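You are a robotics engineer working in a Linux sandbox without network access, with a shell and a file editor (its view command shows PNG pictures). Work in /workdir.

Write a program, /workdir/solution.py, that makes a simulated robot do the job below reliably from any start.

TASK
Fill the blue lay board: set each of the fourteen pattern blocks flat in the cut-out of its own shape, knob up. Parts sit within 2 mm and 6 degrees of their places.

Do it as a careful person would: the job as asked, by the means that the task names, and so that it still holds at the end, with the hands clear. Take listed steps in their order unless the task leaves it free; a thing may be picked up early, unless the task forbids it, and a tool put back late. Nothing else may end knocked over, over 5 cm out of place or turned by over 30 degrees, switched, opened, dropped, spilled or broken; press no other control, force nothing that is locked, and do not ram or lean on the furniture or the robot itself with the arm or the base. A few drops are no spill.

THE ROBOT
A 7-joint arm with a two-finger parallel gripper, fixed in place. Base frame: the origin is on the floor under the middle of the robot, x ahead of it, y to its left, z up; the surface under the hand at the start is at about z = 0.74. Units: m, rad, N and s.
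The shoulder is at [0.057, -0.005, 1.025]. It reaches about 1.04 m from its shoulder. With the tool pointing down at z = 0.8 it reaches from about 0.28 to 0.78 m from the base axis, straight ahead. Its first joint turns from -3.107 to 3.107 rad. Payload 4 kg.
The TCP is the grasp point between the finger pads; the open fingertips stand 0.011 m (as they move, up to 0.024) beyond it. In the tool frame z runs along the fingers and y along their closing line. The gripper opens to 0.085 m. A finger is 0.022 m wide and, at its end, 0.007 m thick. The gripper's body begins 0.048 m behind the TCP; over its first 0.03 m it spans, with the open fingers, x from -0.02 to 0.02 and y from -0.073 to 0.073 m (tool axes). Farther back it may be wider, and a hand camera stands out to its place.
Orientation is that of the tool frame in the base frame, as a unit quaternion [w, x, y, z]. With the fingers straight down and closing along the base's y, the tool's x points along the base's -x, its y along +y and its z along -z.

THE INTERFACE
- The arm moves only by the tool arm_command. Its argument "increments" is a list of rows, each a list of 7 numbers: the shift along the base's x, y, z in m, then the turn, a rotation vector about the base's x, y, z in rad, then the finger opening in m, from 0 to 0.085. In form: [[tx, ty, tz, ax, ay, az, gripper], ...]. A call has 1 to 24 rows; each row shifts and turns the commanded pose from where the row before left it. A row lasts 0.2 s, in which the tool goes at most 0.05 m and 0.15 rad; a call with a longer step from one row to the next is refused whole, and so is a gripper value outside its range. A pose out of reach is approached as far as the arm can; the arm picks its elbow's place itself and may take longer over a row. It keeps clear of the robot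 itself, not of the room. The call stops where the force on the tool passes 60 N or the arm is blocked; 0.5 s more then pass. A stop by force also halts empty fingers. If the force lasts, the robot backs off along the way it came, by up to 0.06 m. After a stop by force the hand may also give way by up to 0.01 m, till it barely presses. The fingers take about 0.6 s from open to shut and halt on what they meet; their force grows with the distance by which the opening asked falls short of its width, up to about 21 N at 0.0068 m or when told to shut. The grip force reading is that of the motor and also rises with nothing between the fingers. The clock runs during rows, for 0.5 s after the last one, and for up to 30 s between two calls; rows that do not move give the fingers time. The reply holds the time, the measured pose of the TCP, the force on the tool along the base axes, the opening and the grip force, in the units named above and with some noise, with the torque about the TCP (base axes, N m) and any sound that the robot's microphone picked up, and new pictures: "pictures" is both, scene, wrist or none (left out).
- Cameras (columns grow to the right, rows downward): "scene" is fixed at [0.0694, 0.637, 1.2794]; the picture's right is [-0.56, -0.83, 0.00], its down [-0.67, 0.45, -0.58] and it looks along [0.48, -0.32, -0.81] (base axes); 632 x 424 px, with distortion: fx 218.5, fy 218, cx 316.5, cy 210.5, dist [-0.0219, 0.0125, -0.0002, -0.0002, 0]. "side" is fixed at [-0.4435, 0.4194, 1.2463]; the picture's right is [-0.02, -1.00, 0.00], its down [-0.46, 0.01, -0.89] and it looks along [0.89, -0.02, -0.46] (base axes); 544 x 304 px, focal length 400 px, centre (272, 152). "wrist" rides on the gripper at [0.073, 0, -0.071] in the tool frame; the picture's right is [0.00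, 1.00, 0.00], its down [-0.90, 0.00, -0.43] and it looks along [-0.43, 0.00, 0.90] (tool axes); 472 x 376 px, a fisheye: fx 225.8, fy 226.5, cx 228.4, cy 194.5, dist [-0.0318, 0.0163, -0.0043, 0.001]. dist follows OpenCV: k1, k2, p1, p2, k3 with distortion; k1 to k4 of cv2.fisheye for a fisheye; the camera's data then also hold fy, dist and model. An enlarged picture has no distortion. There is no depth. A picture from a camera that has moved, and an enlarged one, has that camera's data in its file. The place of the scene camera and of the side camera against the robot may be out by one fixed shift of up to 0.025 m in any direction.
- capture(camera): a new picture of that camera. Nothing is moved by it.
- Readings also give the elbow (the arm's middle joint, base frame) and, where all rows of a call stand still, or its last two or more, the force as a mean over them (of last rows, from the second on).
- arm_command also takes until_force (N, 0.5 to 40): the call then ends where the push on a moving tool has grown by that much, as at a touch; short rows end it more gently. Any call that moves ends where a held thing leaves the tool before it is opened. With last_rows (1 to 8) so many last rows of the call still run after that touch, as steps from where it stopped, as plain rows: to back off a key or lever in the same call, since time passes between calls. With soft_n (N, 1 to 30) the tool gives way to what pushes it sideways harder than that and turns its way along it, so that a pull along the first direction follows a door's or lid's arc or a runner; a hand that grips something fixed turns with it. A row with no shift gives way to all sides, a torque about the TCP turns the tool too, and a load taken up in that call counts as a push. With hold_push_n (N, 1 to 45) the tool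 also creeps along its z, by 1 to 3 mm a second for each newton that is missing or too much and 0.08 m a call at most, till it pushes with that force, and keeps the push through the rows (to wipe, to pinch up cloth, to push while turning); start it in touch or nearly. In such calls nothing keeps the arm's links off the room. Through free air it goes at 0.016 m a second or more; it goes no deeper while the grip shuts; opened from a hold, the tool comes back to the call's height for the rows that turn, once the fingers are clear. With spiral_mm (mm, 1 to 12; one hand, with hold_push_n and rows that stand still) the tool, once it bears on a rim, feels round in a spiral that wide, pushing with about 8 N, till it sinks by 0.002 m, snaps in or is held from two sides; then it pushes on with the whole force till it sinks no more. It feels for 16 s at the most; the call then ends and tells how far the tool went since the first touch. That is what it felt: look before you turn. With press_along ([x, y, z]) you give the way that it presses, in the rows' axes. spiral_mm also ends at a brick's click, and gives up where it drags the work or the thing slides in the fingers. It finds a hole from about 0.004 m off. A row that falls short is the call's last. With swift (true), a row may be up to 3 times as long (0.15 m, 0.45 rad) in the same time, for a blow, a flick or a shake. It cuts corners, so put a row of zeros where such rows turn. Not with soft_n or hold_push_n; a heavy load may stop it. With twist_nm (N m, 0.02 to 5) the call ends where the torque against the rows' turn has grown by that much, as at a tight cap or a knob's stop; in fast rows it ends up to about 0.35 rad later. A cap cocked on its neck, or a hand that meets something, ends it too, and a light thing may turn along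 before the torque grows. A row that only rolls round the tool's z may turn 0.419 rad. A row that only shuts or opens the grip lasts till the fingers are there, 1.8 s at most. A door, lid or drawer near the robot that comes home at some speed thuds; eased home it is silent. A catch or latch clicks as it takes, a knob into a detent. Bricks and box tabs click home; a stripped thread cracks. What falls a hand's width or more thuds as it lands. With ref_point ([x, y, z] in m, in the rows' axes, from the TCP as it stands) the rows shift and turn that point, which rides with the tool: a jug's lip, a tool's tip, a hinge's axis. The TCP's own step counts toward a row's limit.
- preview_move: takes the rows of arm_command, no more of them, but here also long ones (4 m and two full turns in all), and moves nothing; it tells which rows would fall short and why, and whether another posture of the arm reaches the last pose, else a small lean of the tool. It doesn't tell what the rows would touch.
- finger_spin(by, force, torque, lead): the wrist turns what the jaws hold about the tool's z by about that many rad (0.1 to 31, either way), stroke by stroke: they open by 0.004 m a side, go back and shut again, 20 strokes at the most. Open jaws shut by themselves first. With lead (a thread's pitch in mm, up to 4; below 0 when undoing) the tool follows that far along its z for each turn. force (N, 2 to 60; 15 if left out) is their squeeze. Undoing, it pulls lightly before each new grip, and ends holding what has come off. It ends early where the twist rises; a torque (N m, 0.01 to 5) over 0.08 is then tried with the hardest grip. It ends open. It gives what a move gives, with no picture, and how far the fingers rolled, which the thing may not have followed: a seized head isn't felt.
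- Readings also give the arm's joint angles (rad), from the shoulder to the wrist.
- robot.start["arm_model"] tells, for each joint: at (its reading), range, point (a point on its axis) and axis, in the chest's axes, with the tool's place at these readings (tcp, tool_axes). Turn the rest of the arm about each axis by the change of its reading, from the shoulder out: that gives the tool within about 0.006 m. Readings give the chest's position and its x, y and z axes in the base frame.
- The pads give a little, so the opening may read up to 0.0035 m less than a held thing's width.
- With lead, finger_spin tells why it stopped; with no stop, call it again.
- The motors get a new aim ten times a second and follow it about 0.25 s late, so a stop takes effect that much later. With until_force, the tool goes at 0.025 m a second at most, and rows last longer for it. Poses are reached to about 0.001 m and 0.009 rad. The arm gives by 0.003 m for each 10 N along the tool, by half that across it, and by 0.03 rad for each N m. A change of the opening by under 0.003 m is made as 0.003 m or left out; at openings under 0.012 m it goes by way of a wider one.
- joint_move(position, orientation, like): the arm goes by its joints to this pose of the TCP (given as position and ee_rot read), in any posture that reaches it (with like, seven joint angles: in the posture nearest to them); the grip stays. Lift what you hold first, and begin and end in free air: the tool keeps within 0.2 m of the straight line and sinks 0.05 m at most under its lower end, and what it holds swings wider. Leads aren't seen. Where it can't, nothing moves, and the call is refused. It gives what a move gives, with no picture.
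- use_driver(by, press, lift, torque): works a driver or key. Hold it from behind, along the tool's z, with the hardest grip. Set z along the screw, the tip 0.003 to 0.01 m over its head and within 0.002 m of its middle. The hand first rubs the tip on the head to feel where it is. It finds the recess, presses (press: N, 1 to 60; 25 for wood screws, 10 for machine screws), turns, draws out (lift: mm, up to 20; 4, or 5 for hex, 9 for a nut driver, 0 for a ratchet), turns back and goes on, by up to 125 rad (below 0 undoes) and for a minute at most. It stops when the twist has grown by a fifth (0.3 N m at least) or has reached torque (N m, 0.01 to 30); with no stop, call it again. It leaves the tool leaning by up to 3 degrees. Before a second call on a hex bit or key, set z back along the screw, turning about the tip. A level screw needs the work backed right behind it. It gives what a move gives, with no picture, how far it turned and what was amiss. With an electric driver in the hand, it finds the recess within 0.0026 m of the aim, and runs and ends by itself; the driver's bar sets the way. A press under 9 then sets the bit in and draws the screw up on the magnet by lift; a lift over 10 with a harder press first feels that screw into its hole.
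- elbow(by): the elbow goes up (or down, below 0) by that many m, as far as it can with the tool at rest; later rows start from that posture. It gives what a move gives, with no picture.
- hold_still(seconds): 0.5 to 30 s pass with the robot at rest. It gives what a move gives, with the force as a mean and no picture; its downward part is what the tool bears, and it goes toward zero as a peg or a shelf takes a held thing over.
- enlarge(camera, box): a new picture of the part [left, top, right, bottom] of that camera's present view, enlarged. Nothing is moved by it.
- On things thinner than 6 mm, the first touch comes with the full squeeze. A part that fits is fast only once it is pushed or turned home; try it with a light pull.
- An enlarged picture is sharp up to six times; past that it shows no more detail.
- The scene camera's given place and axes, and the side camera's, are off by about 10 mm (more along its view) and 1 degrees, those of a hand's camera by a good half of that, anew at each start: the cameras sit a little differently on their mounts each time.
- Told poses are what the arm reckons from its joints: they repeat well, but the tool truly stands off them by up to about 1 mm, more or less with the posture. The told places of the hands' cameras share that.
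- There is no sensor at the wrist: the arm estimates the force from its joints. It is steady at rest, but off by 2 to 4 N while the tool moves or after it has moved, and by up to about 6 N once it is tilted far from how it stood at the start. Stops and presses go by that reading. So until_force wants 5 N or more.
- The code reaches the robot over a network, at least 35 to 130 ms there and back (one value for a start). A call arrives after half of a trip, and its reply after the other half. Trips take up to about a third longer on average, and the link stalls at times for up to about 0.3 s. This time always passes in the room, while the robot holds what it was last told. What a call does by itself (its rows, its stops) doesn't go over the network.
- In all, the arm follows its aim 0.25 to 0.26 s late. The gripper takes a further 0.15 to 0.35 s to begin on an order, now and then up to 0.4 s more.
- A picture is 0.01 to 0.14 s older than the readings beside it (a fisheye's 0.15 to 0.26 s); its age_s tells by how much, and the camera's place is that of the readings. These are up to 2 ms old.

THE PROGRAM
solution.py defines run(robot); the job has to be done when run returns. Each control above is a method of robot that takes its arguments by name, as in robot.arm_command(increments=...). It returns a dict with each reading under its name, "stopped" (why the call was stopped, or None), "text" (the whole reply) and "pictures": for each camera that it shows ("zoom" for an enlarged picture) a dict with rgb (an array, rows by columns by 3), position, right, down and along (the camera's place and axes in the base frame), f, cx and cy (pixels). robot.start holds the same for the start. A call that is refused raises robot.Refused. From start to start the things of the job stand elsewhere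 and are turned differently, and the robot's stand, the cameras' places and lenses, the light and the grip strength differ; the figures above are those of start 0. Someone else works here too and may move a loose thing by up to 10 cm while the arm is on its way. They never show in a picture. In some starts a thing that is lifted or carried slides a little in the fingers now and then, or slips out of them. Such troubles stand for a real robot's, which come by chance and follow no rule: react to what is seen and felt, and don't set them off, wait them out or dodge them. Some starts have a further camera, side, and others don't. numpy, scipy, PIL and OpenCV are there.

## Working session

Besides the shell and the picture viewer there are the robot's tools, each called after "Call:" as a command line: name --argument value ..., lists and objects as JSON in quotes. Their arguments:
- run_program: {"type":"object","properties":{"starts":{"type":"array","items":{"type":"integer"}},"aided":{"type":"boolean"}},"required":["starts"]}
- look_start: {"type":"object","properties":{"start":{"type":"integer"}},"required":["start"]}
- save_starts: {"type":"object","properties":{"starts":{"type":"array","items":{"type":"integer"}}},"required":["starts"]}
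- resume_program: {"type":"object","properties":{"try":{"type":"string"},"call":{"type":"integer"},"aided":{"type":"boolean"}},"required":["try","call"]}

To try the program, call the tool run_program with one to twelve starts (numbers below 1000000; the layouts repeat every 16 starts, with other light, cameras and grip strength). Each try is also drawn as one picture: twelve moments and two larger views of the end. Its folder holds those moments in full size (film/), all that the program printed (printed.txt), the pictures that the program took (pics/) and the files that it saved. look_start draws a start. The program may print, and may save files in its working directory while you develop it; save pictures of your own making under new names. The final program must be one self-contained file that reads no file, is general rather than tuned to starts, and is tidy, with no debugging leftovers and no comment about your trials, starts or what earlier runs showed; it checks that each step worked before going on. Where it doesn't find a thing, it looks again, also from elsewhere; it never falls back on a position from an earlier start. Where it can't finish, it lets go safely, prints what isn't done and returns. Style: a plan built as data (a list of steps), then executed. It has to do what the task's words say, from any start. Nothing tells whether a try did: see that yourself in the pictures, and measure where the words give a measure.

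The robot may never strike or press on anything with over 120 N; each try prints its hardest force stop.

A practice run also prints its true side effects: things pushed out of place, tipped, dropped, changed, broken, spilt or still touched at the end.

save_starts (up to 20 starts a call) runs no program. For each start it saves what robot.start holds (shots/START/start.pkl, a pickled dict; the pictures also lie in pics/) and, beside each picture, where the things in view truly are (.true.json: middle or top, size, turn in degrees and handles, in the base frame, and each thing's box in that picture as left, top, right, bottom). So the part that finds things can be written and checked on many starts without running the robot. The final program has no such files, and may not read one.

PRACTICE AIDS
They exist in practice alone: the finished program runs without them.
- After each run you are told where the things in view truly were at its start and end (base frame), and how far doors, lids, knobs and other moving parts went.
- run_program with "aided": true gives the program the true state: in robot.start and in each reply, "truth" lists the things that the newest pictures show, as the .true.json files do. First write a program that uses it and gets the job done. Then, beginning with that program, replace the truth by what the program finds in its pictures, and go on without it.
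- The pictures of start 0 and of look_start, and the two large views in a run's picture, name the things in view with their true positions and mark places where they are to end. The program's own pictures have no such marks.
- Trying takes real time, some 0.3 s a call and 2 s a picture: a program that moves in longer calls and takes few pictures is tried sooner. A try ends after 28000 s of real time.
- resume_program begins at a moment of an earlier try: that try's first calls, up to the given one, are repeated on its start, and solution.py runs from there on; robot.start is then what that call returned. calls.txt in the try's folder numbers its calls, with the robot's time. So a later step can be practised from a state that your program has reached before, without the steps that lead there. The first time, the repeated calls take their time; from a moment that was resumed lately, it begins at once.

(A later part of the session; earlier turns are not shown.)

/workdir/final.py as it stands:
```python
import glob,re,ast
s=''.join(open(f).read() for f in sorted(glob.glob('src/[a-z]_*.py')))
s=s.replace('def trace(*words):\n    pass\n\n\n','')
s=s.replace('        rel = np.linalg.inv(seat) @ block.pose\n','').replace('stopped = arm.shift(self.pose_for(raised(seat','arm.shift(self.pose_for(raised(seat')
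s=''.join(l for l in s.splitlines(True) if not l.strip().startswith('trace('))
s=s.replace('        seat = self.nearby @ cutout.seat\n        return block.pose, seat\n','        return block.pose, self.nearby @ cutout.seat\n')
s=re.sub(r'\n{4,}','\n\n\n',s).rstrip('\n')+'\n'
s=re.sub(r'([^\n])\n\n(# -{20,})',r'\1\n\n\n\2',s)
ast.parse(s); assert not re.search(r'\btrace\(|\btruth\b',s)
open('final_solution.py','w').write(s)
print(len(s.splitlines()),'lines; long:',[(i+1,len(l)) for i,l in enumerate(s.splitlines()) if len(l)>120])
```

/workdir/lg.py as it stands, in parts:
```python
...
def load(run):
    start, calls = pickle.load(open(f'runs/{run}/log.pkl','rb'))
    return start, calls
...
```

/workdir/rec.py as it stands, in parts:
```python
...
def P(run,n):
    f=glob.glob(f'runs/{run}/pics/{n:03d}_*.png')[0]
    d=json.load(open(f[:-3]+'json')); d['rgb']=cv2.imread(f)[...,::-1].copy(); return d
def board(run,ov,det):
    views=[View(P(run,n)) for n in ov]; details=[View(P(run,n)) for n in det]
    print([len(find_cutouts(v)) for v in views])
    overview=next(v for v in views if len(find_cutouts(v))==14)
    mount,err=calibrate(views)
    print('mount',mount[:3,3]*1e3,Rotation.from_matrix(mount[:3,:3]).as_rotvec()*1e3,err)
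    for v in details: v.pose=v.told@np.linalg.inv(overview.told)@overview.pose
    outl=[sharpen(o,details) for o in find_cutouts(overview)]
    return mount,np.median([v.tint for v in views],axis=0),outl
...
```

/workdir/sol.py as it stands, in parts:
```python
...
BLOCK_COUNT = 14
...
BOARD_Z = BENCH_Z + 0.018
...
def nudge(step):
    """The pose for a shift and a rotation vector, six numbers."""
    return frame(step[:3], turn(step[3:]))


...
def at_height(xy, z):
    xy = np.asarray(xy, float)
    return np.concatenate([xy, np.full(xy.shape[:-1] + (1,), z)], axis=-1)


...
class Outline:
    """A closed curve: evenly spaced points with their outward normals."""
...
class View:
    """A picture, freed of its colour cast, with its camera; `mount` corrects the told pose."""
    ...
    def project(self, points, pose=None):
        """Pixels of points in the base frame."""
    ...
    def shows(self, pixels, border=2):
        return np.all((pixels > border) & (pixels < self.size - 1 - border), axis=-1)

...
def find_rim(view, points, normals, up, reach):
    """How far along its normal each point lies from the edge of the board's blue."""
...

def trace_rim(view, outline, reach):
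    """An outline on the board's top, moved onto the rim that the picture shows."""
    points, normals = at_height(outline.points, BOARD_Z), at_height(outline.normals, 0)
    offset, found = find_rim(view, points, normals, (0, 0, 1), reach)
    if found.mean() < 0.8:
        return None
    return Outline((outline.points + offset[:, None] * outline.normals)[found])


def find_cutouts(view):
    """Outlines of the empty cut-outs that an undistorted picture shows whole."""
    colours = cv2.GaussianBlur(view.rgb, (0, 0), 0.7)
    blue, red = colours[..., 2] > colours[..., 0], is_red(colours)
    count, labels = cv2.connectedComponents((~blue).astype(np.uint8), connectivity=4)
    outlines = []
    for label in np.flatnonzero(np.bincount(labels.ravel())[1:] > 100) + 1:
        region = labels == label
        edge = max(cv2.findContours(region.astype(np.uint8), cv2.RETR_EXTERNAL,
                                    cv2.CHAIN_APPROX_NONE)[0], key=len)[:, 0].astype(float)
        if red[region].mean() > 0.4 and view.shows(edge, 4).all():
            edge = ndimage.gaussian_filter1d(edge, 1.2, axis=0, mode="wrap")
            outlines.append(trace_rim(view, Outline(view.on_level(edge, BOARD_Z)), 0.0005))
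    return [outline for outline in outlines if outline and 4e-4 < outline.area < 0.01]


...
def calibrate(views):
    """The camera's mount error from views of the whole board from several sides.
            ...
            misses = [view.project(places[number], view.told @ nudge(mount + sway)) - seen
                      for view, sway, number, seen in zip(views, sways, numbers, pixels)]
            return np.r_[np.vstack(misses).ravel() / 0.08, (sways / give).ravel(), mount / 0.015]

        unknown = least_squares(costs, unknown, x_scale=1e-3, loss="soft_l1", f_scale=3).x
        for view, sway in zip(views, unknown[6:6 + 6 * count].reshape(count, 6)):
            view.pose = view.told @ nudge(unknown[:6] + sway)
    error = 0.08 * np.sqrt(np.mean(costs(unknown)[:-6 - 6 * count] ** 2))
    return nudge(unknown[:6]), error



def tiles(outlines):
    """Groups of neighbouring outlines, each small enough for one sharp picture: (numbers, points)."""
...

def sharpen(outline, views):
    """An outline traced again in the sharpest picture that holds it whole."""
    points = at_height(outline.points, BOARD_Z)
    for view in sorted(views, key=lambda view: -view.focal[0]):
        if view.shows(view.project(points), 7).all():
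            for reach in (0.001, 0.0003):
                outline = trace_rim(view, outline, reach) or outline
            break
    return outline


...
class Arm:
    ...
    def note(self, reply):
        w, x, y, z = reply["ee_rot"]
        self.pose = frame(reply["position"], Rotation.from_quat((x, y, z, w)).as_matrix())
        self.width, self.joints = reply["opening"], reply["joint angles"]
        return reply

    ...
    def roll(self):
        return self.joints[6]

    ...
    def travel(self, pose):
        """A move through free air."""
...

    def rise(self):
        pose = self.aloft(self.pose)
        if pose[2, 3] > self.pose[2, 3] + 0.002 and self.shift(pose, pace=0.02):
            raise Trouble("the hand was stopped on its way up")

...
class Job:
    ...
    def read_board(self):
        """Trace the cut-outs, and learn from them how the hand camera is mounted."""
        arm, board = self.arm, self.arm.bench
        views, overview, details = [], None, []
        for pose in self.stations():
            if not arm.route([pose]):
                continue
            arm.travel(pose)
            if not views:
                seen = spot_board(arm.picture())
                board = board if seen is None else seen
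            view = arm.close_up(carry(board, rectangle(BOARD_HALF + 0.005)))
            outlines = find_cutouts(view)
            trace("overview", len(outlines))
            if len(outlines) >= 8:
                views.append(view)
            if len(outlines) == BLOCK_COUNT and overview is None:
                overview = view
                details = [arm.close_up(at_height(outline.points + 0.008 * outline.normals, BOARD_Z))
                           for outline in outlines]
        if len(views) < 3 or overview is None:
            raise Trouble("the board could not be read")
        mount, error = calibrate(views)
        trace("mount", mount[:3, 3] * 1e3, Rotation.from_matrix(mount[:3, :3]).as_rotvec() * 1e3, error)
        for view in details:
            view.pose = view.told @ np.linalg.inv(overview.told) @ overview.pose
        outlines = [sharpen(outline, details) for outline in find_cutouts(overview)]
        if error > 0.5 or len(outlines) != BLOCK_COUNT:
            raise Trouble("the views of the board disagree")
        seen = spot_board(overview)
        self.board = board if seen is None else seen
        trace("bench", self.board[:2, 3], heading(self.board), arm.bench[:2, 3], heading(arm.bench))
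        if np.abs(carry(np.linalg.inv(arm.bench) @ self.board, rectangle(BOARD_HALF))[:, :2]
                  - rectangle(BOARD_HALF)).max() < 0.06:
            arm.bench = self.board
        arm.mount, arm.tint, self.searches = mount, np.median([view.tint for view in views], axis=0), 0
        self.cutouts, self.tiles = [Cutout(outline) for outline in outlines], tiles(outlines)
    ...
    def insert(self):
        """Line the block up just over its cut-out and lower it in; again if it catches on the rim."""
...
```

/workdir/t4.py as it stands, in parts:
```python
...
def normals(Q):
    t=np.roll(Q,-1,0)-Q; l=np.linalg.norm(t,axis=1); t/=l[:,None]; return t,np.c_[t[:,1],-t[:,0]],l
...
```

View /tmp/a.png

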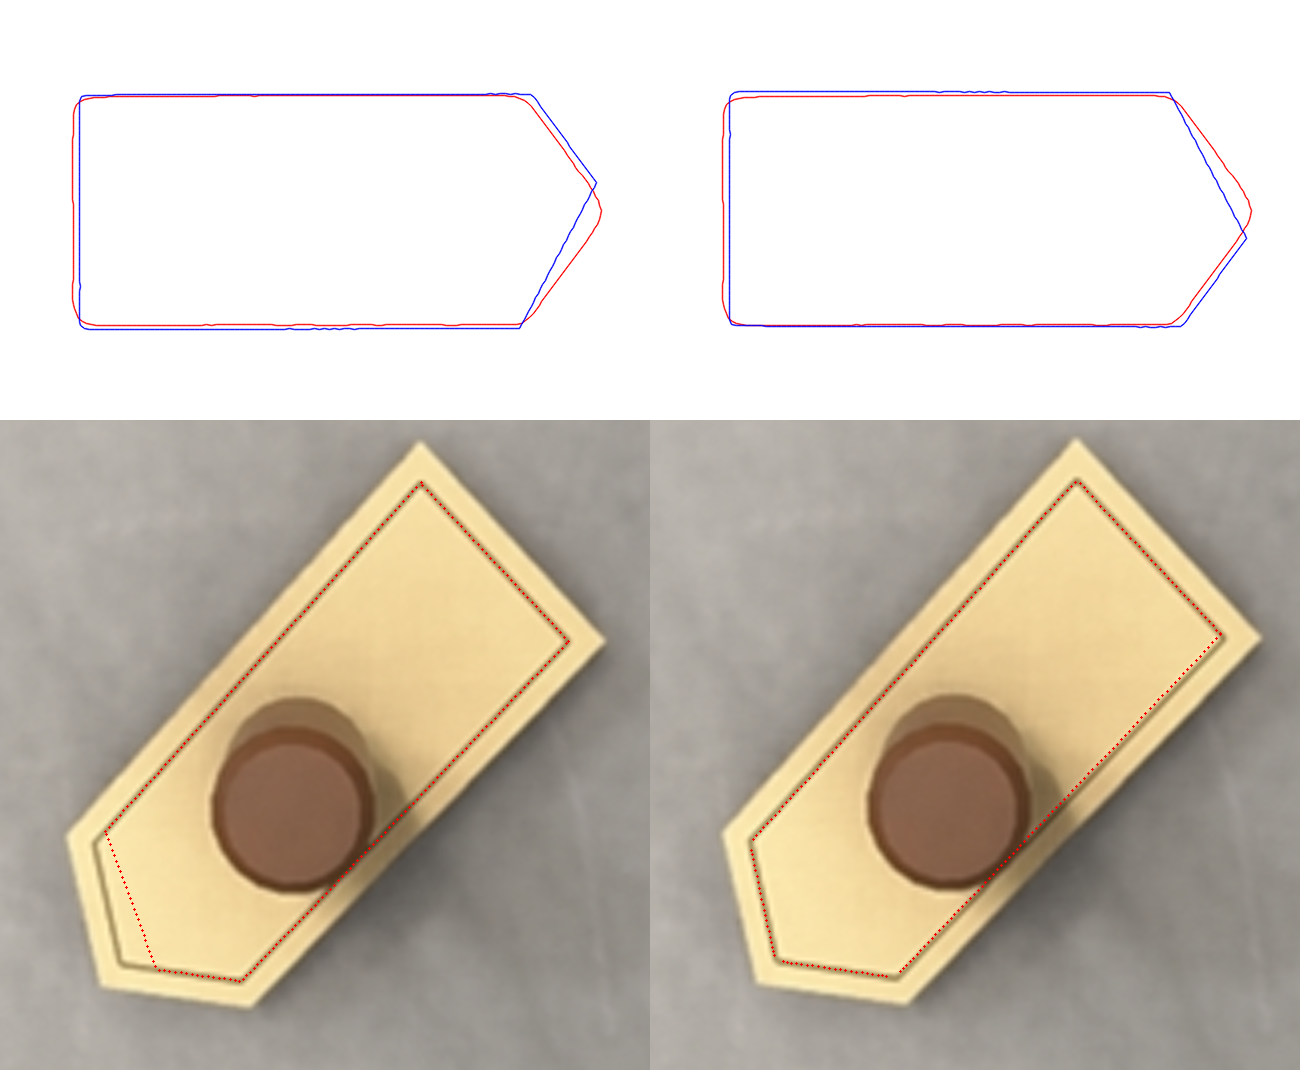

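```bash
cd /workdir && cat > /tmp/ov2.py <<'EOF'
import sys; sys.path.insert(0,'/workdir')
from rec import *
run='038_start5013'
views=[View(P(run,n)) for n in [5,24,29,33,38]]; det=[6,7,8,9,10,11,12,13,14,15,16,18,19,20]; details=[View(P(run,n)) for n in det]
overview=views[0]
mount,err=calibrate(views)
for v in details: v.pose=v.told@np.linalg.inv(overview.told)@overview.pose
rough=find_cutouts(overview)
T=[]
for k,o in enumerate(rough):
    points=at_height(o.points,BOARD_Z)
    for n,v in sorted(zip(det,details),key=lambda a:-a[1].focal[0]):
        if v.shows(v.project(points),7).all():
            off,found=find_rim(v,points,at_height(o.normals,0),(0,0,1),0.001)
            print(k,n,v.focal[0],v.tint,found.mean(),np.abs(off[found]).max()*1e3)
            if k in (3,8):
                t=cv2.resize(P(run,n)['rgb'][...,::-1],None,fx=2,fy=2,interpolation=cv2.INTER_CUBIC)
                for p,f in zip((v.project(points)+0.5)*2-0.5,found): cv2.circle(t,tuple(np.round(p).astype(int)),1,(0,255,0) if f else (0,255,255),-1)
                T.append(t)
            break
h=max(t.shape[0] for t in T)
cv2.imwrite('/tmp/a.png',np.hstack([np.pad(t,((0,h-t.shape[0]),(0,0),(0,0))) for t in T]))
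EOF
python3 /tmp/ov2.py
```

```text
0 6 924.0 [1.04 1.01 0.96] 0.7349081364829396 1.454932468187591
1 7 948.1 [1. 1. 1.] 0.7384615384615385 1.4895991713515202
2 8 1425.5 [1. 1. 1.] 0.5328185328185329 1.3270869873350766
3 9 1208.4 [1.01 0.99 1.01] 0.6606498194945848 1.3882342636080642
4 10 1464.6 [1. 1. 1.] 0.6107142857142858 1.3181962716916729
5 11 1157.8 [1.06 1.01 0.93] 0.6673387096774194 1.4759498655932102
6 12 1294.2 [1. 1. 1.] 0.9226190476190477 1.3553712013721464
7 13 1315.5 [1. 1. 1.] 0.7963917525773195 1.3357840725997503
8 14 1641.7 [1.04 1.   0.96] 0.8795620437956204 1.3826130075342409
9 15 1279.8 [1.06 1.01 0.94] 0.6977687626774848 1.3746730772169222
10 16 1058.3 [1. 1. 1.] 0.9885433715220949 1.4442350702975884
11 18 1386.1 [1.05 1.01 0.94] 0.9506172839506173 1.488188493790098
12 19 1203.0 [1.03 1.01 0.96] 0.9936102236421726 1.609632738737768
13 20 1491.9 [1.03 1.01 0.96] 0.9772727272727273 1.4515198037833088
```

View /tmp/a.png

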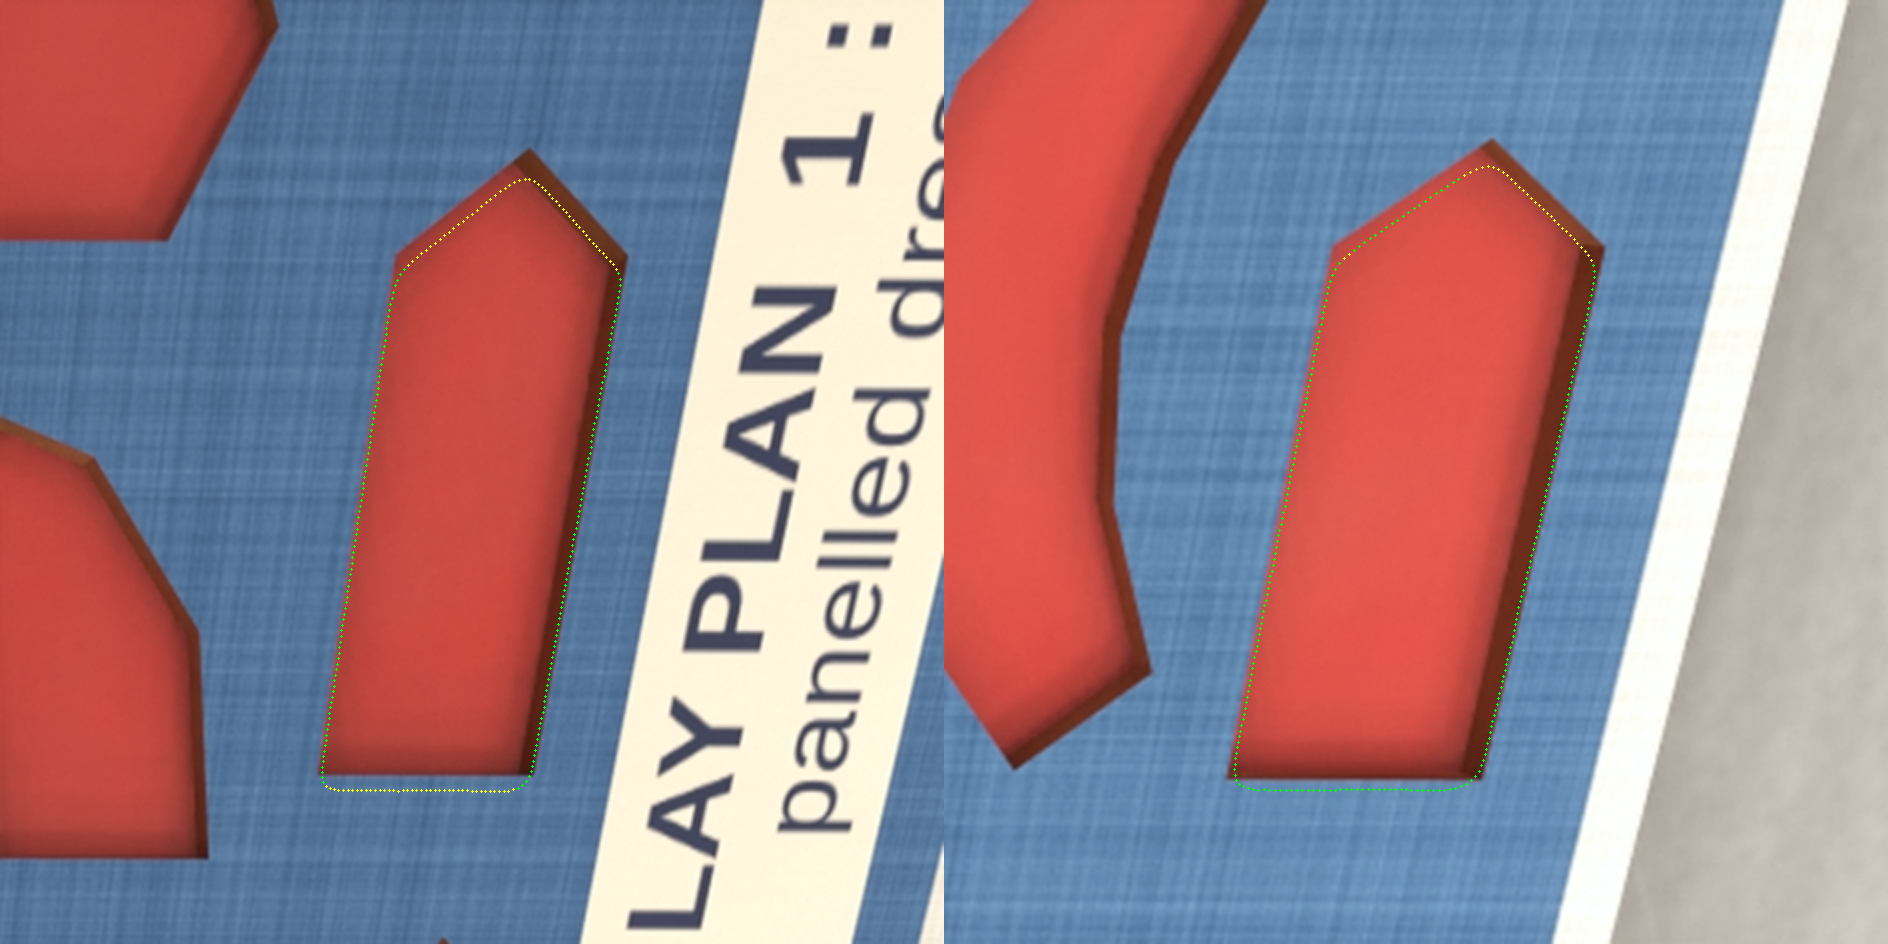

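```bash
cd /workdir && for n in 004_wrist 005_zoom 006_zoom 007_zoom 012_zoom 020_zoom; do cat runs/038_start5013/pics/$n.json; echo; done; for n in 004_wrist 005_zoom 006_zoom 007_zoom; do cat runs/039_start5013/pics/$n.json; echo; done; sed -n 1,40p runs/038_start5013/calls.txt | tr '\n' ';'; echo;  sed -n 1,40p runs/039_start5013/calls.txt | tr '\n' ';'
```

```text
{"position": [0.6349, -0.0433, 1.0674], "right": [-0.9999, -0.0101, -0.0008], "down": [-0.0095, 0.9023, 0.431], "along": [-0.0037, 0.431, -0.9024], "f": 225.8, "cx": 228.4, "cy": 194.5, "fy": 226.5, "dist": [-0.0318, 0.0163, -0.0043, 0.001], "model": "fisheye", "age_s": 0.191}
{"position": [0.6346, -0.0425, 1.0671], "right": [-0.9999, -0.0107, -0.0007], "down": [-0.0099, 0.9022, 0.4312], "along": [-0.004, 0.4312, -0.9023], "f": 354.8, "cx": 132.9, "cy": 402.2, "age_s": 0.188}
{"position": [0.6346, -0.0424, 1.0673], "right": [-0.9999, -0.0108, -0.001], "down": [-0.0101, 0.9023, 0.431], "along": [-0.0038, 0.431, -0.9024], "f": 924.0, "cx": 358.3, "cy": 1004.3, "age_s": 0.174}
{"position": [0.6345, -0.0424, 1.0673], "right": [-0.9999, -0.0108, -0.001], "down": [-0.0101, 0.9023, 0.4309], "along": [-0.0038, 0.4309, -0.9024], "f": 948.1, "cx": 167.1, "cy": 1018.6, "age_s": 0.178}
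{"position": [0.6345, -0.0425, 1.0674], "right": [-0.9999, -0.0105, -0.001], "down": [-0.0099, 0.9024, 0.4309], "along": [-0.0036, 0.4309, -0.9024], "f": 1294.2, "cx": -314.3, "cy": 738.7, "age_s": 0.188}
{"position": [0.6345, -0.0425, 1.0674], "right": [-0.9999, -0.0105, -0.001], "down": [-0.0099, 0.9024, 0.4309], "along": [-0.0036, 0.4309, -0.9024], "f": 1491.9, "cx": 252.1, "cy": 121.6, "age_s": 0.191}
{"position": [0.6345, -0.043, 1.0675], "right": [-1.0, -0.0078, 0.002], "down": [-0.0062, 0.9031, 0.4294], "along": [-0.0052, 0.4293, -0.9032], "f": 225.8, "cx": 228.4, "cy": 194.5, "fy": 226.5, "dist": [-0.0318, 0.0163, -0.0043, 0.001], "model": "fisheye", "age_s": 0.174}
{"position": [0.6345, -0.0428, 1.0674], "right": [-1.0, -0.0075, 0.0017], "down": [-0.006, 0.9031, 0.4294], "along": [-0.0048, 0.4294, -0.9031], "f": 357.2, "cx": 134.9, "cy": 403.9, "age_s": 0.191}
{"position": [0.6344, -0.0428, 1.0675], "right": [-1.0, -0.0075, 0.0016], "down": [-0.0061, 0.9031, 0.4294], "along": [-0.0047, 0.4294, -0.9031], "f": 914.6, "cx": 364.8, "cy": 1004.2, "age_s": 0.188}
{"position": [0.6344, -0.0428, 1.0675], "right": [-1.0, -0.0075, 0.0016], "down": [-0.0061, 0.9031, 0.4294], "along": [-0.0047, 0.4294, -0.9031], "f": 935.9, "cx": 176.0, "cy": 1022.7, "age_s": 0.191}
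1 0.1 s preview_move;2 0.2 s preview_move;3 4.0 s arm_command;4 4.0 s capture;5 4.1 s enlarge;6 4.2 s enlarge;7 4.3 s enlarge;8 4.4 s enlarge;9 4.4 s enlarge;10 4.5 s enlarge;11 4.6 s enlarge;12 4.6 s enlarge;13 4.7 s enlarge;14 4.8 s enlarge;15 5.0 s enlarge;16 5.0 s enlarge;17 5.1 s enlarge;18 5.2 s enlarge;19 5.2 s enlarge;20 5.3 s preview_move;21 5.3 s preview_move;22 9.1 s arm_command;23 9.1 s enlarge;24 9.3 s preview_move;25 9.3 s preview_move;26 11.1 s arm_command;27 11.1 s enlarge;28 11.2 s preview_move;29 11.3 s preview_move;30 15.1 s arm_command;31 15.1 s enlarge;32 15.2 s preview_move;33 15.3 s preview_move;34 18.1 s arm_command;35 18.1 s enlarge;36 19.4 s preview_move;37 19.4 s preview_move;38 22.4 s arm_command;39 22.4 s enlarge;40 22.5 s preview_move;
1 0.2 s preview_move;2 0.2 s preview_move;3 4.0 s arm_command;4 4.0 s capture;5 4.2 s enlarge;6 4.3 s enlarge;7 4.4 s enlarge;8 4.5 s enlarge;9 4.5 s enlarge;10 4.6 s enlarge;11 4.7 s enlarge;12 4.8 s enlarge;13 5.0 s enlarge;14 5.0 s enlarge;15 5.1 s enlarge;16 5.2 s enlarge;17 5.3 s enlarge;18 5.3 s enlarge;19 5.4 s enlarge;20 5.5 s preview_move;21 5.5 s preview_move;22 9.3 s arm_command;23 9.4 s enlarge;24 9.5 s preview_move;25 9.6 s preview_move;26 11.3 s arm_command;27 11.4 s enlarge;28 11.5 s preview_move;29 11.6 s preview_move;30 15.4 s arm_command;31 15.4 s enlarge;32 15.6 s preview_move;33 15.6 s preview_move;34 18.4 s arm_command;35 18.5 s enlarge;36 19.7 s preview_move;37 19.7 s preview_move;38 22.7 s arm_command;39 22.8 s enlarge;40 22.9 s preview_move;
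```

```bash
cd /workdir && cat > rd.py <<'EOF'
import sys,os,glob
from rec import *
from multiprocessing import Pool
def split(run):
    files=sorted(glob.glob(f'runs/{run}/pics/*_zoom.json'),key=lambda f:int(os.path.basename(f).split('_')[0]))[:19]
    ns=[int(os.path.basename(f).split('_')[0]) for f in files]
    fs=[json.load(open(f))['f'] for f in files]
    ov=[n for n,f in zip(ns,fs) if f<560][:5]; det=[n for n,f in zip(ns,fs) if f>=560][:14]
    return ov,det
def one(run):
    try:
        ov,det=split(run)
        views=[View(P(run,n)) for n in ov]; details=[View(P(run,n)) for n in det]
        overview=views[max(i for i,n in enumerate(ov) if n<det[0])]
        views=[v for v in views if len(find_cutouts(v))>=8]
        mount,err=calibrate(views)
        for v in details: v.pose=v.told@np.linalg.inv(overview.told)@overview.pose
        f1=[];f2=[];mx=[]
        for o in find_cutouts(overview):
            points=at_height(o.points,BOARD_Z)
            for v in sorted(details,key=lambda a:-a.focal[0]):
                if v.shows(v.project(points),7).all():
                    off,found=find_rim(v,points,at_height(o.normals,0),(0,0,1),0.001); f1.append(found.mean()); mx.append(np.percentile(np.abs(off[found]),80))
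                    o2=trace_rim(v,o,0.001) or o
                    off,found=find_rim(v,at_height(o2.points,BOARD_Z),at_height(o2.normals,0),(0,0,1),0.0003); f2.append(found.mean())
                    break
        return f'{run} n={len(f1)} err {err:.3f} f1 {min(f1):.3f} f2 {min(f2):.3f} off80 {max(mx)*1e3:.2f} moved {np.linalg.norm(overview.told[:3,3]-details[-1].told[:3,3])*1e3:.2f}'
    except Exception as e: return f'{run} ERR {e!r}'
if __name__=='__main__':
    runs=sorted(os.path.basename(r) for r in glob.glob('runs/*') if int(os.path.basename(r)[:3])>=24)
    with Pool(os.cpu_count()) as p:
        for l in p.imap(one,runs): print(l,flush=True)
EOF
nproc; OMP_NUM_THREADS=1 timeout 550 python3 rd.py
```

```text
2
027_start1035 n=14 err 0.024 f1 1.000 f2 1.000 off80 0.34 moved 0.10
027_start1057 n=14 err 0.042 f1 0.962 f2 0.974 off80 1.13 moved 0.33
027_start1058 n=14 err 0.036 f1 0.984 f2 0.987 off80 0.67 moved 0.14
027_start3046 n=14 err 0.039 f1 0.992 f2 0.992 off80 0.65 moved 0.14
027_start3052 n=14 err 0.042 f1 0.990 f2 0.997 off80 0.64 moved 0.00
027_start3061 n=14 err 0.034 f1 0.995 f2 1.000 off80 0.73 moved 0.32
027_start3066 n=14 err 0.030 f1 0.998 f2 1.000 off80 0.61 moved 0.24
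027_start3118 n=14 err 0.033 f1 0.992 f2 0.997 off80 0.69 moved 0.10
028_start4003 n=14 err 0.029 f1 0.988 f2 0.996 off80 0.63 moved 0.00
028_start4004 n=14 err 0.042 f1 0.987 f2 0.995 off80 0.89 moved 0.14
028_start4006 n=14 err 0.050 f1 0.987 f2 0.990 off80 0.79 moved 0.14
028_start4007 n=14 err 0.029 f1 0.995 f2 0.997 off80 0.49 moved 0.10
028_start4008 n=14 err 0.033 f1 0.996 f2 0.998 off80 0.48 moved 0.10
028_start4009 n=14 err 0.043 f1 0.989 f2 0.995 off80 0.61 moved 0.14
028_start4010 n=14 err 0.042 f1 0.967 f2 0.987 off80 0.98 moved 0.22
028_start4011 n=14 err 0.029 f1 0.995 f2 0.997 off80 0.49 moved 0.10
029_start4012 n=14 err 0.038 f1 0.975 f2 0.990 off80 0.84 moved 0.14
029_start4013 n=14 err 0.036 f1 0.995 f2 1.000 off80 0.40 moved 0.14
029_start4014 n=14 err 0.035 f1 0.970 f2 0.995 off80 1.07 moved 0.14
029_start4015 n=14 err 0.033 f1 0.962 f2 0.984 off80 0.98 moved 0.17
029_start4016 n=14 err 0.036 f1 0.986 f2 0.990 off80 0.75 moved 0.17
029_start4017 n=14 err 0.031 f1 0.975 f2 0.986 off80 1.04 moved 0.00
029_start4018 n=14 err 0.035 f1 0.992 f2 0.998 off80 0.90 moved 0.10
029_start4021 n=14 err 0.042 f1 0.989 f2 0.990 off80 0.65 moved 0.14
030_start4012 n=14 err 0.038 f1 0.981 f2 0.990 off80 0.76 moved 0.14
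030_start4017 n=14 err 0.034 f1 0.977 f2 0.988 off80 0.80 moved 0.10
030_start4021 n=14 err 0.034 f1 0.993 f2 1.000 off80 0.68 moved 0.17
031_start10 n=14 err 0.034 f1 0.995 f2 0.997 off80 0.69 moved 0.10
031_start3 n=14 err 0.038 f1 0.985 f2 0.990 off80 0.74 moved 0.10
032_start3 n=14 err 0.036 f1 0.984 f2 0.987 off80 0.77 moved 0.17
033_start10 n=14 err 0.034 f1 0.995 f2 0.997 off80 0.43 moved 0.14
034_start3 ERR ValueError('max() iterable argument is empty')
035_start3 ERR ValueError('max() iterable argument is empty')
036_start13 n=14 err 0.034 f1 0.992 f2 0.995 off80 0.51 moved 0.10
036_start7 n=14 err 0.032 f1 0.996 f2 1.000 off80 0.39 moved 0.00
037_start5000 n=14 err 0.040 f1 0.975 f2 0.988 off80 0.81 moved 0.24
037_start5001 n=14 err 0.030 f1 0.997 f2 1.000 off80 0.42 moved 0.10
037_start5002 n=14 err 0.044 f1 0.979 f2 0.994 off80 0.87 moved 0.10
037_start5003 n=14 err 0.031 f1 0.992 f2 0.992 off80 0.67 moved 0.10
037_start5004 n=14 err 0.036 f1 0.965 f2 0.990 off80 0.77 moved 0.10
037_start5005 ERR ValueError('min() iterable argument is empty')
037_start5006 n=14 err 0.030 f1 0.995 f2 0.997 off80 0.50 moved 0.10
037_start5007 n=14 err 0.035 f1 0.995 f2 1.000 off80 0.47 moved 0.14
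038_start5008 n=14 err 0.027 f1 0.992 f2 0.997 off80 0.62 moved 0.33
038_start5009 n=14 err 0.034 f1 0.992 f2 0.998 off80 0.62 moved 0.14
038_start5010 n=14 err 0.038 f1 0.981 f2 0.990 off80 0.77 moved 0.10
038_start5011 n=14 err 0.035 f1 0.985 f2 0.996 off80 0.70 moved 0.20
038_start5012 n=14 err 0.029 f1 0.981 f2 0.989 off80 0.78 moved 0.14
038_start5013 n=14 err 0.032 f1 0.533 f2 0.218 off80 1.33 moved 0.32
038_start5014 n=14 err 0.036 f1 0.962 f2 0.975 off80 0.95 moved 0.32
038_start5015 n=14 err 0.043 f1 0.988 f2 0.995 off80 0.83 moved 0.10
039_start5013 n=14 err 0.037 f1 0.992 f2 1.000 off80 0.86 moved 0.22
```

```bash
cd /workdir && rm -rf src_v3 && cp -r src src_v3 && python3 - <<'EOF'
import re
p='src/d_board.py'; s=open(p).read()
old=s[s.index('def trace_rim('):s.index('def find_cutouts(')]
new='''def rim_offsets(view, outline, reach):
    return find_rim(view, at_height(outline.points, BOARD_Z), at_height(outline.normals, 0), (0, 0, 1), reach)


def trace_rim(view, outline, reach, gap=np.inf):
    """An outline moved onto the rim that the picture shows; None if a stretch longer than `gap` is unseen."""
    offset, found = rim_offsets(view, outline, reach)
    seen = outline.points[found]
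    if found.mean() < 0.8 or np.linalg.norm(seen - np.roll(seen, 1, axis=0), axis=1).max() > gap:
        return None
    return Outline(seen + offset[found, None] * outline.normals[found])


'''
s=s.replace(old,new)
old=s[s.index('def sharpen('):]
new='''def sharpen(outline, views, gap):
    """An outline traced again in the sharpest picture that shows all of its rim, or None."""
    for view in sorted(views, key=lambda view: -view.focal[0]):
        if view.shows(view.project(at_height(outline.points, BOARD_Z)), 7).all():
            offset, found = rim_offsets(view, outline, 0.003)
            shift = np.linalg.lstsq(outline.normals[found], offset[found], rcond=None)[0]
            traced = Outline(outline.points + shift)
            for reach in (0.001, 0.0003):
                traced = traced and trace_rim(view, traced, reach, gap)
            if traced:
                return traced
    return None
'''
s=s.replace(old,new).replace('''    return nudge(unknown[:6]), error



def tiles''','''    return nudge(unknown[:6]), error


def tiles''')
open(p,'w').write(s)

p='src/f_arm.py'; s=open(p).read()
s=s.replace('''    def rise(self):
''','''    def settle(self):
        """Wait for the arm to come to rest, as a picture is older than its readings."""
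        self.note(self.robot.hold_still(seconds=1.0))

    def rise(self):
''')
open(p,'w').write(s)

p='src/g_job.py'; s=open(p).read()
s=s.replace('''            arm.travel(pose)
            if not views:
''','''            arm.travel(pose)
            arm.settle()
            if not views:
''')
s=s.replace('''        outlines = [sharpen(outline, details) for outline in find_cutouts(overview)]
        if error > 0.5 or len(outlines) != BLOCK_COUNT:
''','''        outlines = [sharpen(outline, details, 0.004 * self.searches) for outline in find_cutouts(overview)]
        if error > 0.5 or len(outlines) != BLOCK_COUNT or None in outlines:
''')
open(p,'w').write(s)
EOF
cat src/[a-z]_*.py > sol.py; python3 -m pyflakes sol.py
cat > rd2.py <<'EOF'
import sys,os,glob
from rec import *
from multiprocessing import Pool
def split(run):
    files=sorted(glob.glob(f'runs/{run}/pics/*_zoom.json'),key=lambda f:int(os.path.basename(f).split('_')[0]))[:19]
    ns=[int(os.path.basename(f).split('_')[0]) for f in files]
    ps=np.array([json.load(open(f))['position'] for f in files])
    same=np.r_[False,np.linalg.norm(np.diff(ps,axis=0),axis=1)<0.003]
    return [n for n,s in zip(ns,same) if not s],[n for n,s in zip(ns,same) if s]
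def one(run):
    try:
        ov,det=split(run)
        views=[View(P(run,n)) for n in ov]; details=[View(P(run,n)) for n in det]
        overview=views[max(i for i,n in enumerate(ov) if n<det[0])]
        views=[v for v in views if len(find_cutouts(v))>=8]
        mount,err=calibrate(views)
        for v in details: v.pose=v.told@np.linalg.inv(overview.told)@overview.pose
        rough=find_cutouts(overview)
        res={g:[sharpen(o,details,g) for o in rough] for g in (0.0015,0.0025,0.004)}
        o=res[0.004]
        sh=[np.linalg.norm(a.middle-b.middle)*1e3 for a,b in zip(o,rough) if a]
        ar=sorted(round(a.area*1e6) for a in o if a)
        return f'{run} det={len(det)} err {err:.3f} none {[r.count(None) for r in res.values()]} shift {np.median(sh):.2f} {max(sh):.2f} areas {ar[:5]}'
    except Exception as e: return f'{run} ERR {e!r}'
if __name__=='__main__':
    runs=sorted(os.path.basename(r) for r in glob.glob('runs/*') if int(os.path.basename(r)[:3])>=int(sys.argv[1]))
    with Pool(os.cpu_count()) as p:
        for l in p.imap(one,runs): print(l,flush=True)
EOF
OMP_NUM_THREADS=1 timeout 560 python3 rd2.py 27
```

```text
027_start1035 det=14 err 0.024 none [0, 0, 0] shift 0.11 0.20 areas [1130, 1157, 1157, 1180, 1369]
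027_start1057 det=14 err 0.042 none [5, 1, 0] shift 0.39 0.67 areas [1137, 1161, 1163, 1192, 1376]
027_start1058 det=14 err 0.036 none [2, 0, 0] shift 0.24 0.44 areas [1127, 1153, 1154, 1182, 1362]
027_start3046 det=14 err 0.039 none [1, 0, 0] shift 0.28 0.34 areas [1135, 1162, 1162, 1186, 1371]
027_start3052 det=14 err 0.042 none [2, 0, 0] shift 0.26 0.36 areas [1139, 1161, 1162, 1185, 1377]
027_start3061 det=14 err 0.034 none [0, 0, 0] shift 0.23 0.36 areas [1141, 1165, 1166, 1190, 1372]
027_start3066 det=14 err 0.030 none [0, 0, 0] shift 0.22 0.43 areas [1134, 1155, 1158, 1184, 1362]
027_start3118 det=14 err 0.033 none [0, 0, 0] shift 0.24 0.33 areas [1139, 1161, 1167, 1190, 1374]
028_start4003 det=14 err 0.029 none [1, 0, 0] shift 0.22 0.41 areas [1138, 1163, 1163, 1191, 1372]
028_start4004 det=14 err 0.042 none [0, 0, 0] shift 0.43 0.66 areas [1146, 1166, 1167, 1198, 1381]
028_start4006 det=14 err 0.050 none [1, 0, 0] shift 0.33 0.50 areas [1146, 1168, 1172, 1195, 1379]
028_start4007 det=14 err 0.029 none [0, 0, 0] shift 0.22 0.33 areas [1135, 1161, 1162, 1189, 1377]
028_start4008 det=14 err 0.033 none [0, 0, 0] shift 0.18 0.29 areas [1132, 1155, 1160, 1187, 1368]
028_start4009 det=14 err 0.043 none [1, 0, 0] shift 0.18 0.35 areas [1139, 1158, 1164, 1187, 1374]
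028_start4010 det=14 err 0.042 none [2, 0, 0] shift 0.40 0.58 areas [1137, 1160, 1161, 1184, 1370]
028_start4011 det=14 err 0.029 none [0, 0, 0] shift 0.19 0.33 areas [1134, 1155, 1158, 1182, 1369]
029_start4012 det=14 err 0.038 none [2, 0, 0] shift 0.22 0.39 areas [1138, 1161, 1163, 1187, 1373]
029_start4013 det=14 err 0.036 none [0, 0, 0] shift 0.18 0.30 areas [1140, 1158, 1160, 1188, 1371]
029_start4014 det=14 err 0.035 none [1, 0, 0] shift 0.31 0.73 areas [1139, 1163, 1166, 1192, 1369]
029_start4015 det=14 err 0.033 none [1, 1, 0] shift 0.40 0.64 areas [1133, 1162, 1164, 1186, 1368]
029_start4016 det=14 err 0.036 none [1, 0, 0] shift 0.33 0.43 areas [1132, 1157, 1160, 1183, 1366]
029_start4017 det=14 err 0.031 none [2, 1, 0] shift 0.37 0.53 areas [1124, 1150, 1152, 1177, 1355]
029_start4018 det=14 err 0.035 none [0, 0, 0] shift 0.14 0.48 areas [1132, 1151, 1154, 1177, 1360]
029_start4021 det=14 err 0.042 none [0, 0, 0] shift 0.21 0.59 areas [1130, 1153, 1154, 1180, 1357]
030_start4012 det=14 err 0.038 none [2, 0, 0] shift 0.32 0.50 areas [1133, 1154, 1159, 1181, 1366]
030_start4017 det=14 err 0.034 none [1, 1, 0] shift 0.21 0.38 areas [1128, 1152, 1153, 1182, 1364]
030_start4021 det=14 err 0.034 none [0, 0, 0] shift 0.21 0.42 areas [1131, 1155, 1158, 1181, 1360]
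031_start10 det=14 err 0.034 none [0, 0, 0] shift 0.36 0.50 areas [1139, 1160, 1162, 1190, 1370]
031_start3 det=14 err 0.038 none [1, 0, 0] shift 0.28 0.52 areas [1136, 1158, 1161, 1185, 1373]
032_start3 det=14 err 0.036 none [1, 0, 0] shift 0.37 0.48 areas [1128, 1158, 1160, 1181, 1362]
033_start10 det=14 err 0.034 none [0, 0, 0] shift 0.17 0.24 areas [1133, 1158, 1158, 1184, 1363]
034_start3 ERR IndexError('list index out of range')
035_start3 ERR IndexError('list index out of range')
036_start13 det=14 err 0.034 none [1, 0, 0] shift 0.20 0.28 areas [1131, 1162, 1163, 1184, 1372]
036_start7 det=14 err 0.032 none [0, 0, 0] shift 0.17 0.23 areas [1140, 1157, 1160, 1188, 1367]
037_start5000 det=14 err 0.040 none [3, 1, 0] shift 0.33 0.63 areas [1133, 1156, 1162, 1186, 1369]
037_start5001 det=14 err 0.030 none [0, 0, 0] shift 0.11 0.21 areas [1129, 1152, 1159, 1177, 1363]
037_start5002 det=14 err 0.044 none [2, 0, 0] shift 0.22 0.52 areas [1154, 1176, 1179, 1202, 1386]
037_start5003 det=14 err 0.031 none [1, 0, 0] shift 0.30 0.47 areas [1133, 1154, 1156, 1180, 1359]
037_start5004 det=14 err 0.036 none [3, 0, 0] shift 0.26 0.41 areas [1136, 1162, 1166, 1189, 1377]
037_start5005 det=14 err 0.032 none [1, 0, 0] shift 0.33 0.45 areas [1134, 1157, 1159, 1182, 1367]
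037_start5006 det=14 err 0.030 none [1, 0, 0] shift 0.16 0.22 areas [1128, 1151, 1153, 1179, 1365]
037_start5007 det=14 err 0.035 none [0, 0, 0] shift 0.12 0.22 areas [1134, 1156, 1159, 1185, 1363]
038_start5008 det=14 err 0.027 none [0, 0, 0] shift 0.44 0.63 areas [1132, 1158, 1158, 1181, 1365]
038_start5009 det=14 err 0.034 none [0, 0, 0] shift 0.27 0.38 areas [1132, 1156, 1158, 1188, 1370]
038_start5010 det=14 err 0.038 none [1, 0, 0] shift 0.19 0.53 areas [1122, 1146, 1147, 1175, 1350]
038_start5011 det=14 err 0.035 none [1, 0, 0] shift 0.32 0.40 areas [1136, 1162, 1164, 1194, 1376]
038_start5012 det=14 err 0.029 none [0, 0, 0] shift 0.18 0.49 areas [1137, 1160, 1161, 1188, 1373]
038_start5013 det=14 err 0.032 none [0, 0, 0] shift 1.31 1.69 areas [1143, 1161, 1162, 1194, 1378]
038_start5014 det=14 err 0.036 none [6, 0, 0] shift 0.32 0.53 areas [1132, 1156, 1160, 1185, 1368]
038_start5015 det=14 err 0.043 none [1, 0, 0] shift 0.22 0.42 areas [1132, 1154, 1156, 1180, 1369]
039_start5013 det=14 err 0.037 none [0, 0, 0] shift 0.32 0.39 areas [1142, 1160, 1163, 1188, 1370]
python3.13: No module named pyflakes
```

```bash
cd /workdir && sed -i 's/sharpen(o,details)/sharpen(o,details,0.004)/' rec.py && python3 rec.py | tail -8 && python3 final.py && cp final_solution.py solution.py && diff fallback_final_v3.py solution.py; grep -n "trace(" solution.py; awk 'length>120' solution.py | wc -l; md5sum solution.py
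```

```text
8 0.939 [ 514.24 -363.04  746.4 ] -74.750927892856
3 0.935 [ 514.22 -363.06  746.25] -74.73159298584955
8 0.604 [ 515.33 -362.76  746.23] 105.25876710271869
3 0.596 [ 515.19 -362.8   746.2 ] 105.27155577041349
4 0.289 [ 513.17 -361.4   746.38] 64.5043929456665
4 0.277 [ 514.85 -364.81  745.89] -115.77366244585639
4 0.162 [ 513.89 -359.07  746.2 ] 38.70644550146634
4 0.115 [ 513.3  -365.16  745.95] -130.126479930557
1612 lines; long: []
385,389c385,393
< def trace_rim(view, outline, reach):
<     """An outline on the board's top, moved onto the rim that the picture shows."""
<     points, normals = at_height(outline.points, BOARD_Z), at_height(outline.normals, 0)
<     offset, found = find_rim(view, points, normals, (0, 0, 1), reach)
<     if found.mean() < 0.8:
---
> def rim_offsets(view, outline, reach):
>     return find_rim(view, at_height(outline.points, BOARD_Z), at_height(outline.normals, 0), (0, 0, 1), reach)
> 
> 
> def trace_rim(view, outline, reach, gap=np.inf):
>     """An outline moved onto the rim that the picture shows; None if a stretch longer than `gap` is unseen."""
>     offset, found = rim_offsets(view, outline, reach)
>     seen = outline.points[found]
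>     if found.mean() < 0.8 or np.linalg.norm(seen - np.roll(seen, 1, axis=0), axis=1).max() > gap:
391c395
<     return Outline((outline.points + offset[:, None] * outline.normals)[found])
---
>     return Outline(seen + offset[found, None] * outline.normals[found])
462,464c466,467
< def sharpen(outline, views):
<     """An outline traced again in the sharpest picture that holds it whole."""
<     points = at_height(outline.points, BOARD_Z)
---
> def sharpen(outline, views, gap):
>     """An outline traced again in the sharpest picture that shows all of its rim, or None."""
466c469,472
<         if view.shows(view.project(points), 7).all():
---
>         if view.shows(view.project(at_height(outline.points, BOARD_Z)), 7).all():
>             offset, found = rim_offsets(view, outline, 0.003)
>             shift = np.linalg.lstsq(outline.normals[found], offset[found], rcond=None)[0]
>             traced = Outline(outline.points + shift)
468,470c474,477
<                 outline = trace_rim(view, outline, reach) or outline
<             break
<     return outline
---
>                 traced = traced and trace_rim(view, traced, reach, gap)
>             if traced:
>                 return traced
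>     return None
884a892,895
>     def settle(self):
>         """Wait for the arm to come to rest, as a picture is older than its readings."""
>         self.note(self.robot.hold_still(seconds=1.0))
> 
1113a1125
>             arm.settle()
1130,1131c1142,1143
<         outlines = [sharpen(outline, details) for outline in find_cutouts(overview)]
<         if error > 0.5 or len(outlines) != BLOCK_COUNT:
---
>         outlines = [sharpen(outline, details, 0.004 * self.searches) for outline in find_cutouts(overview)]
>         if error > 0.5 or len(outlines) != BLOCK_COUNT or None in outlines:
0
e4ac489c729e685db627fb08322bcfa2  solution.py
```

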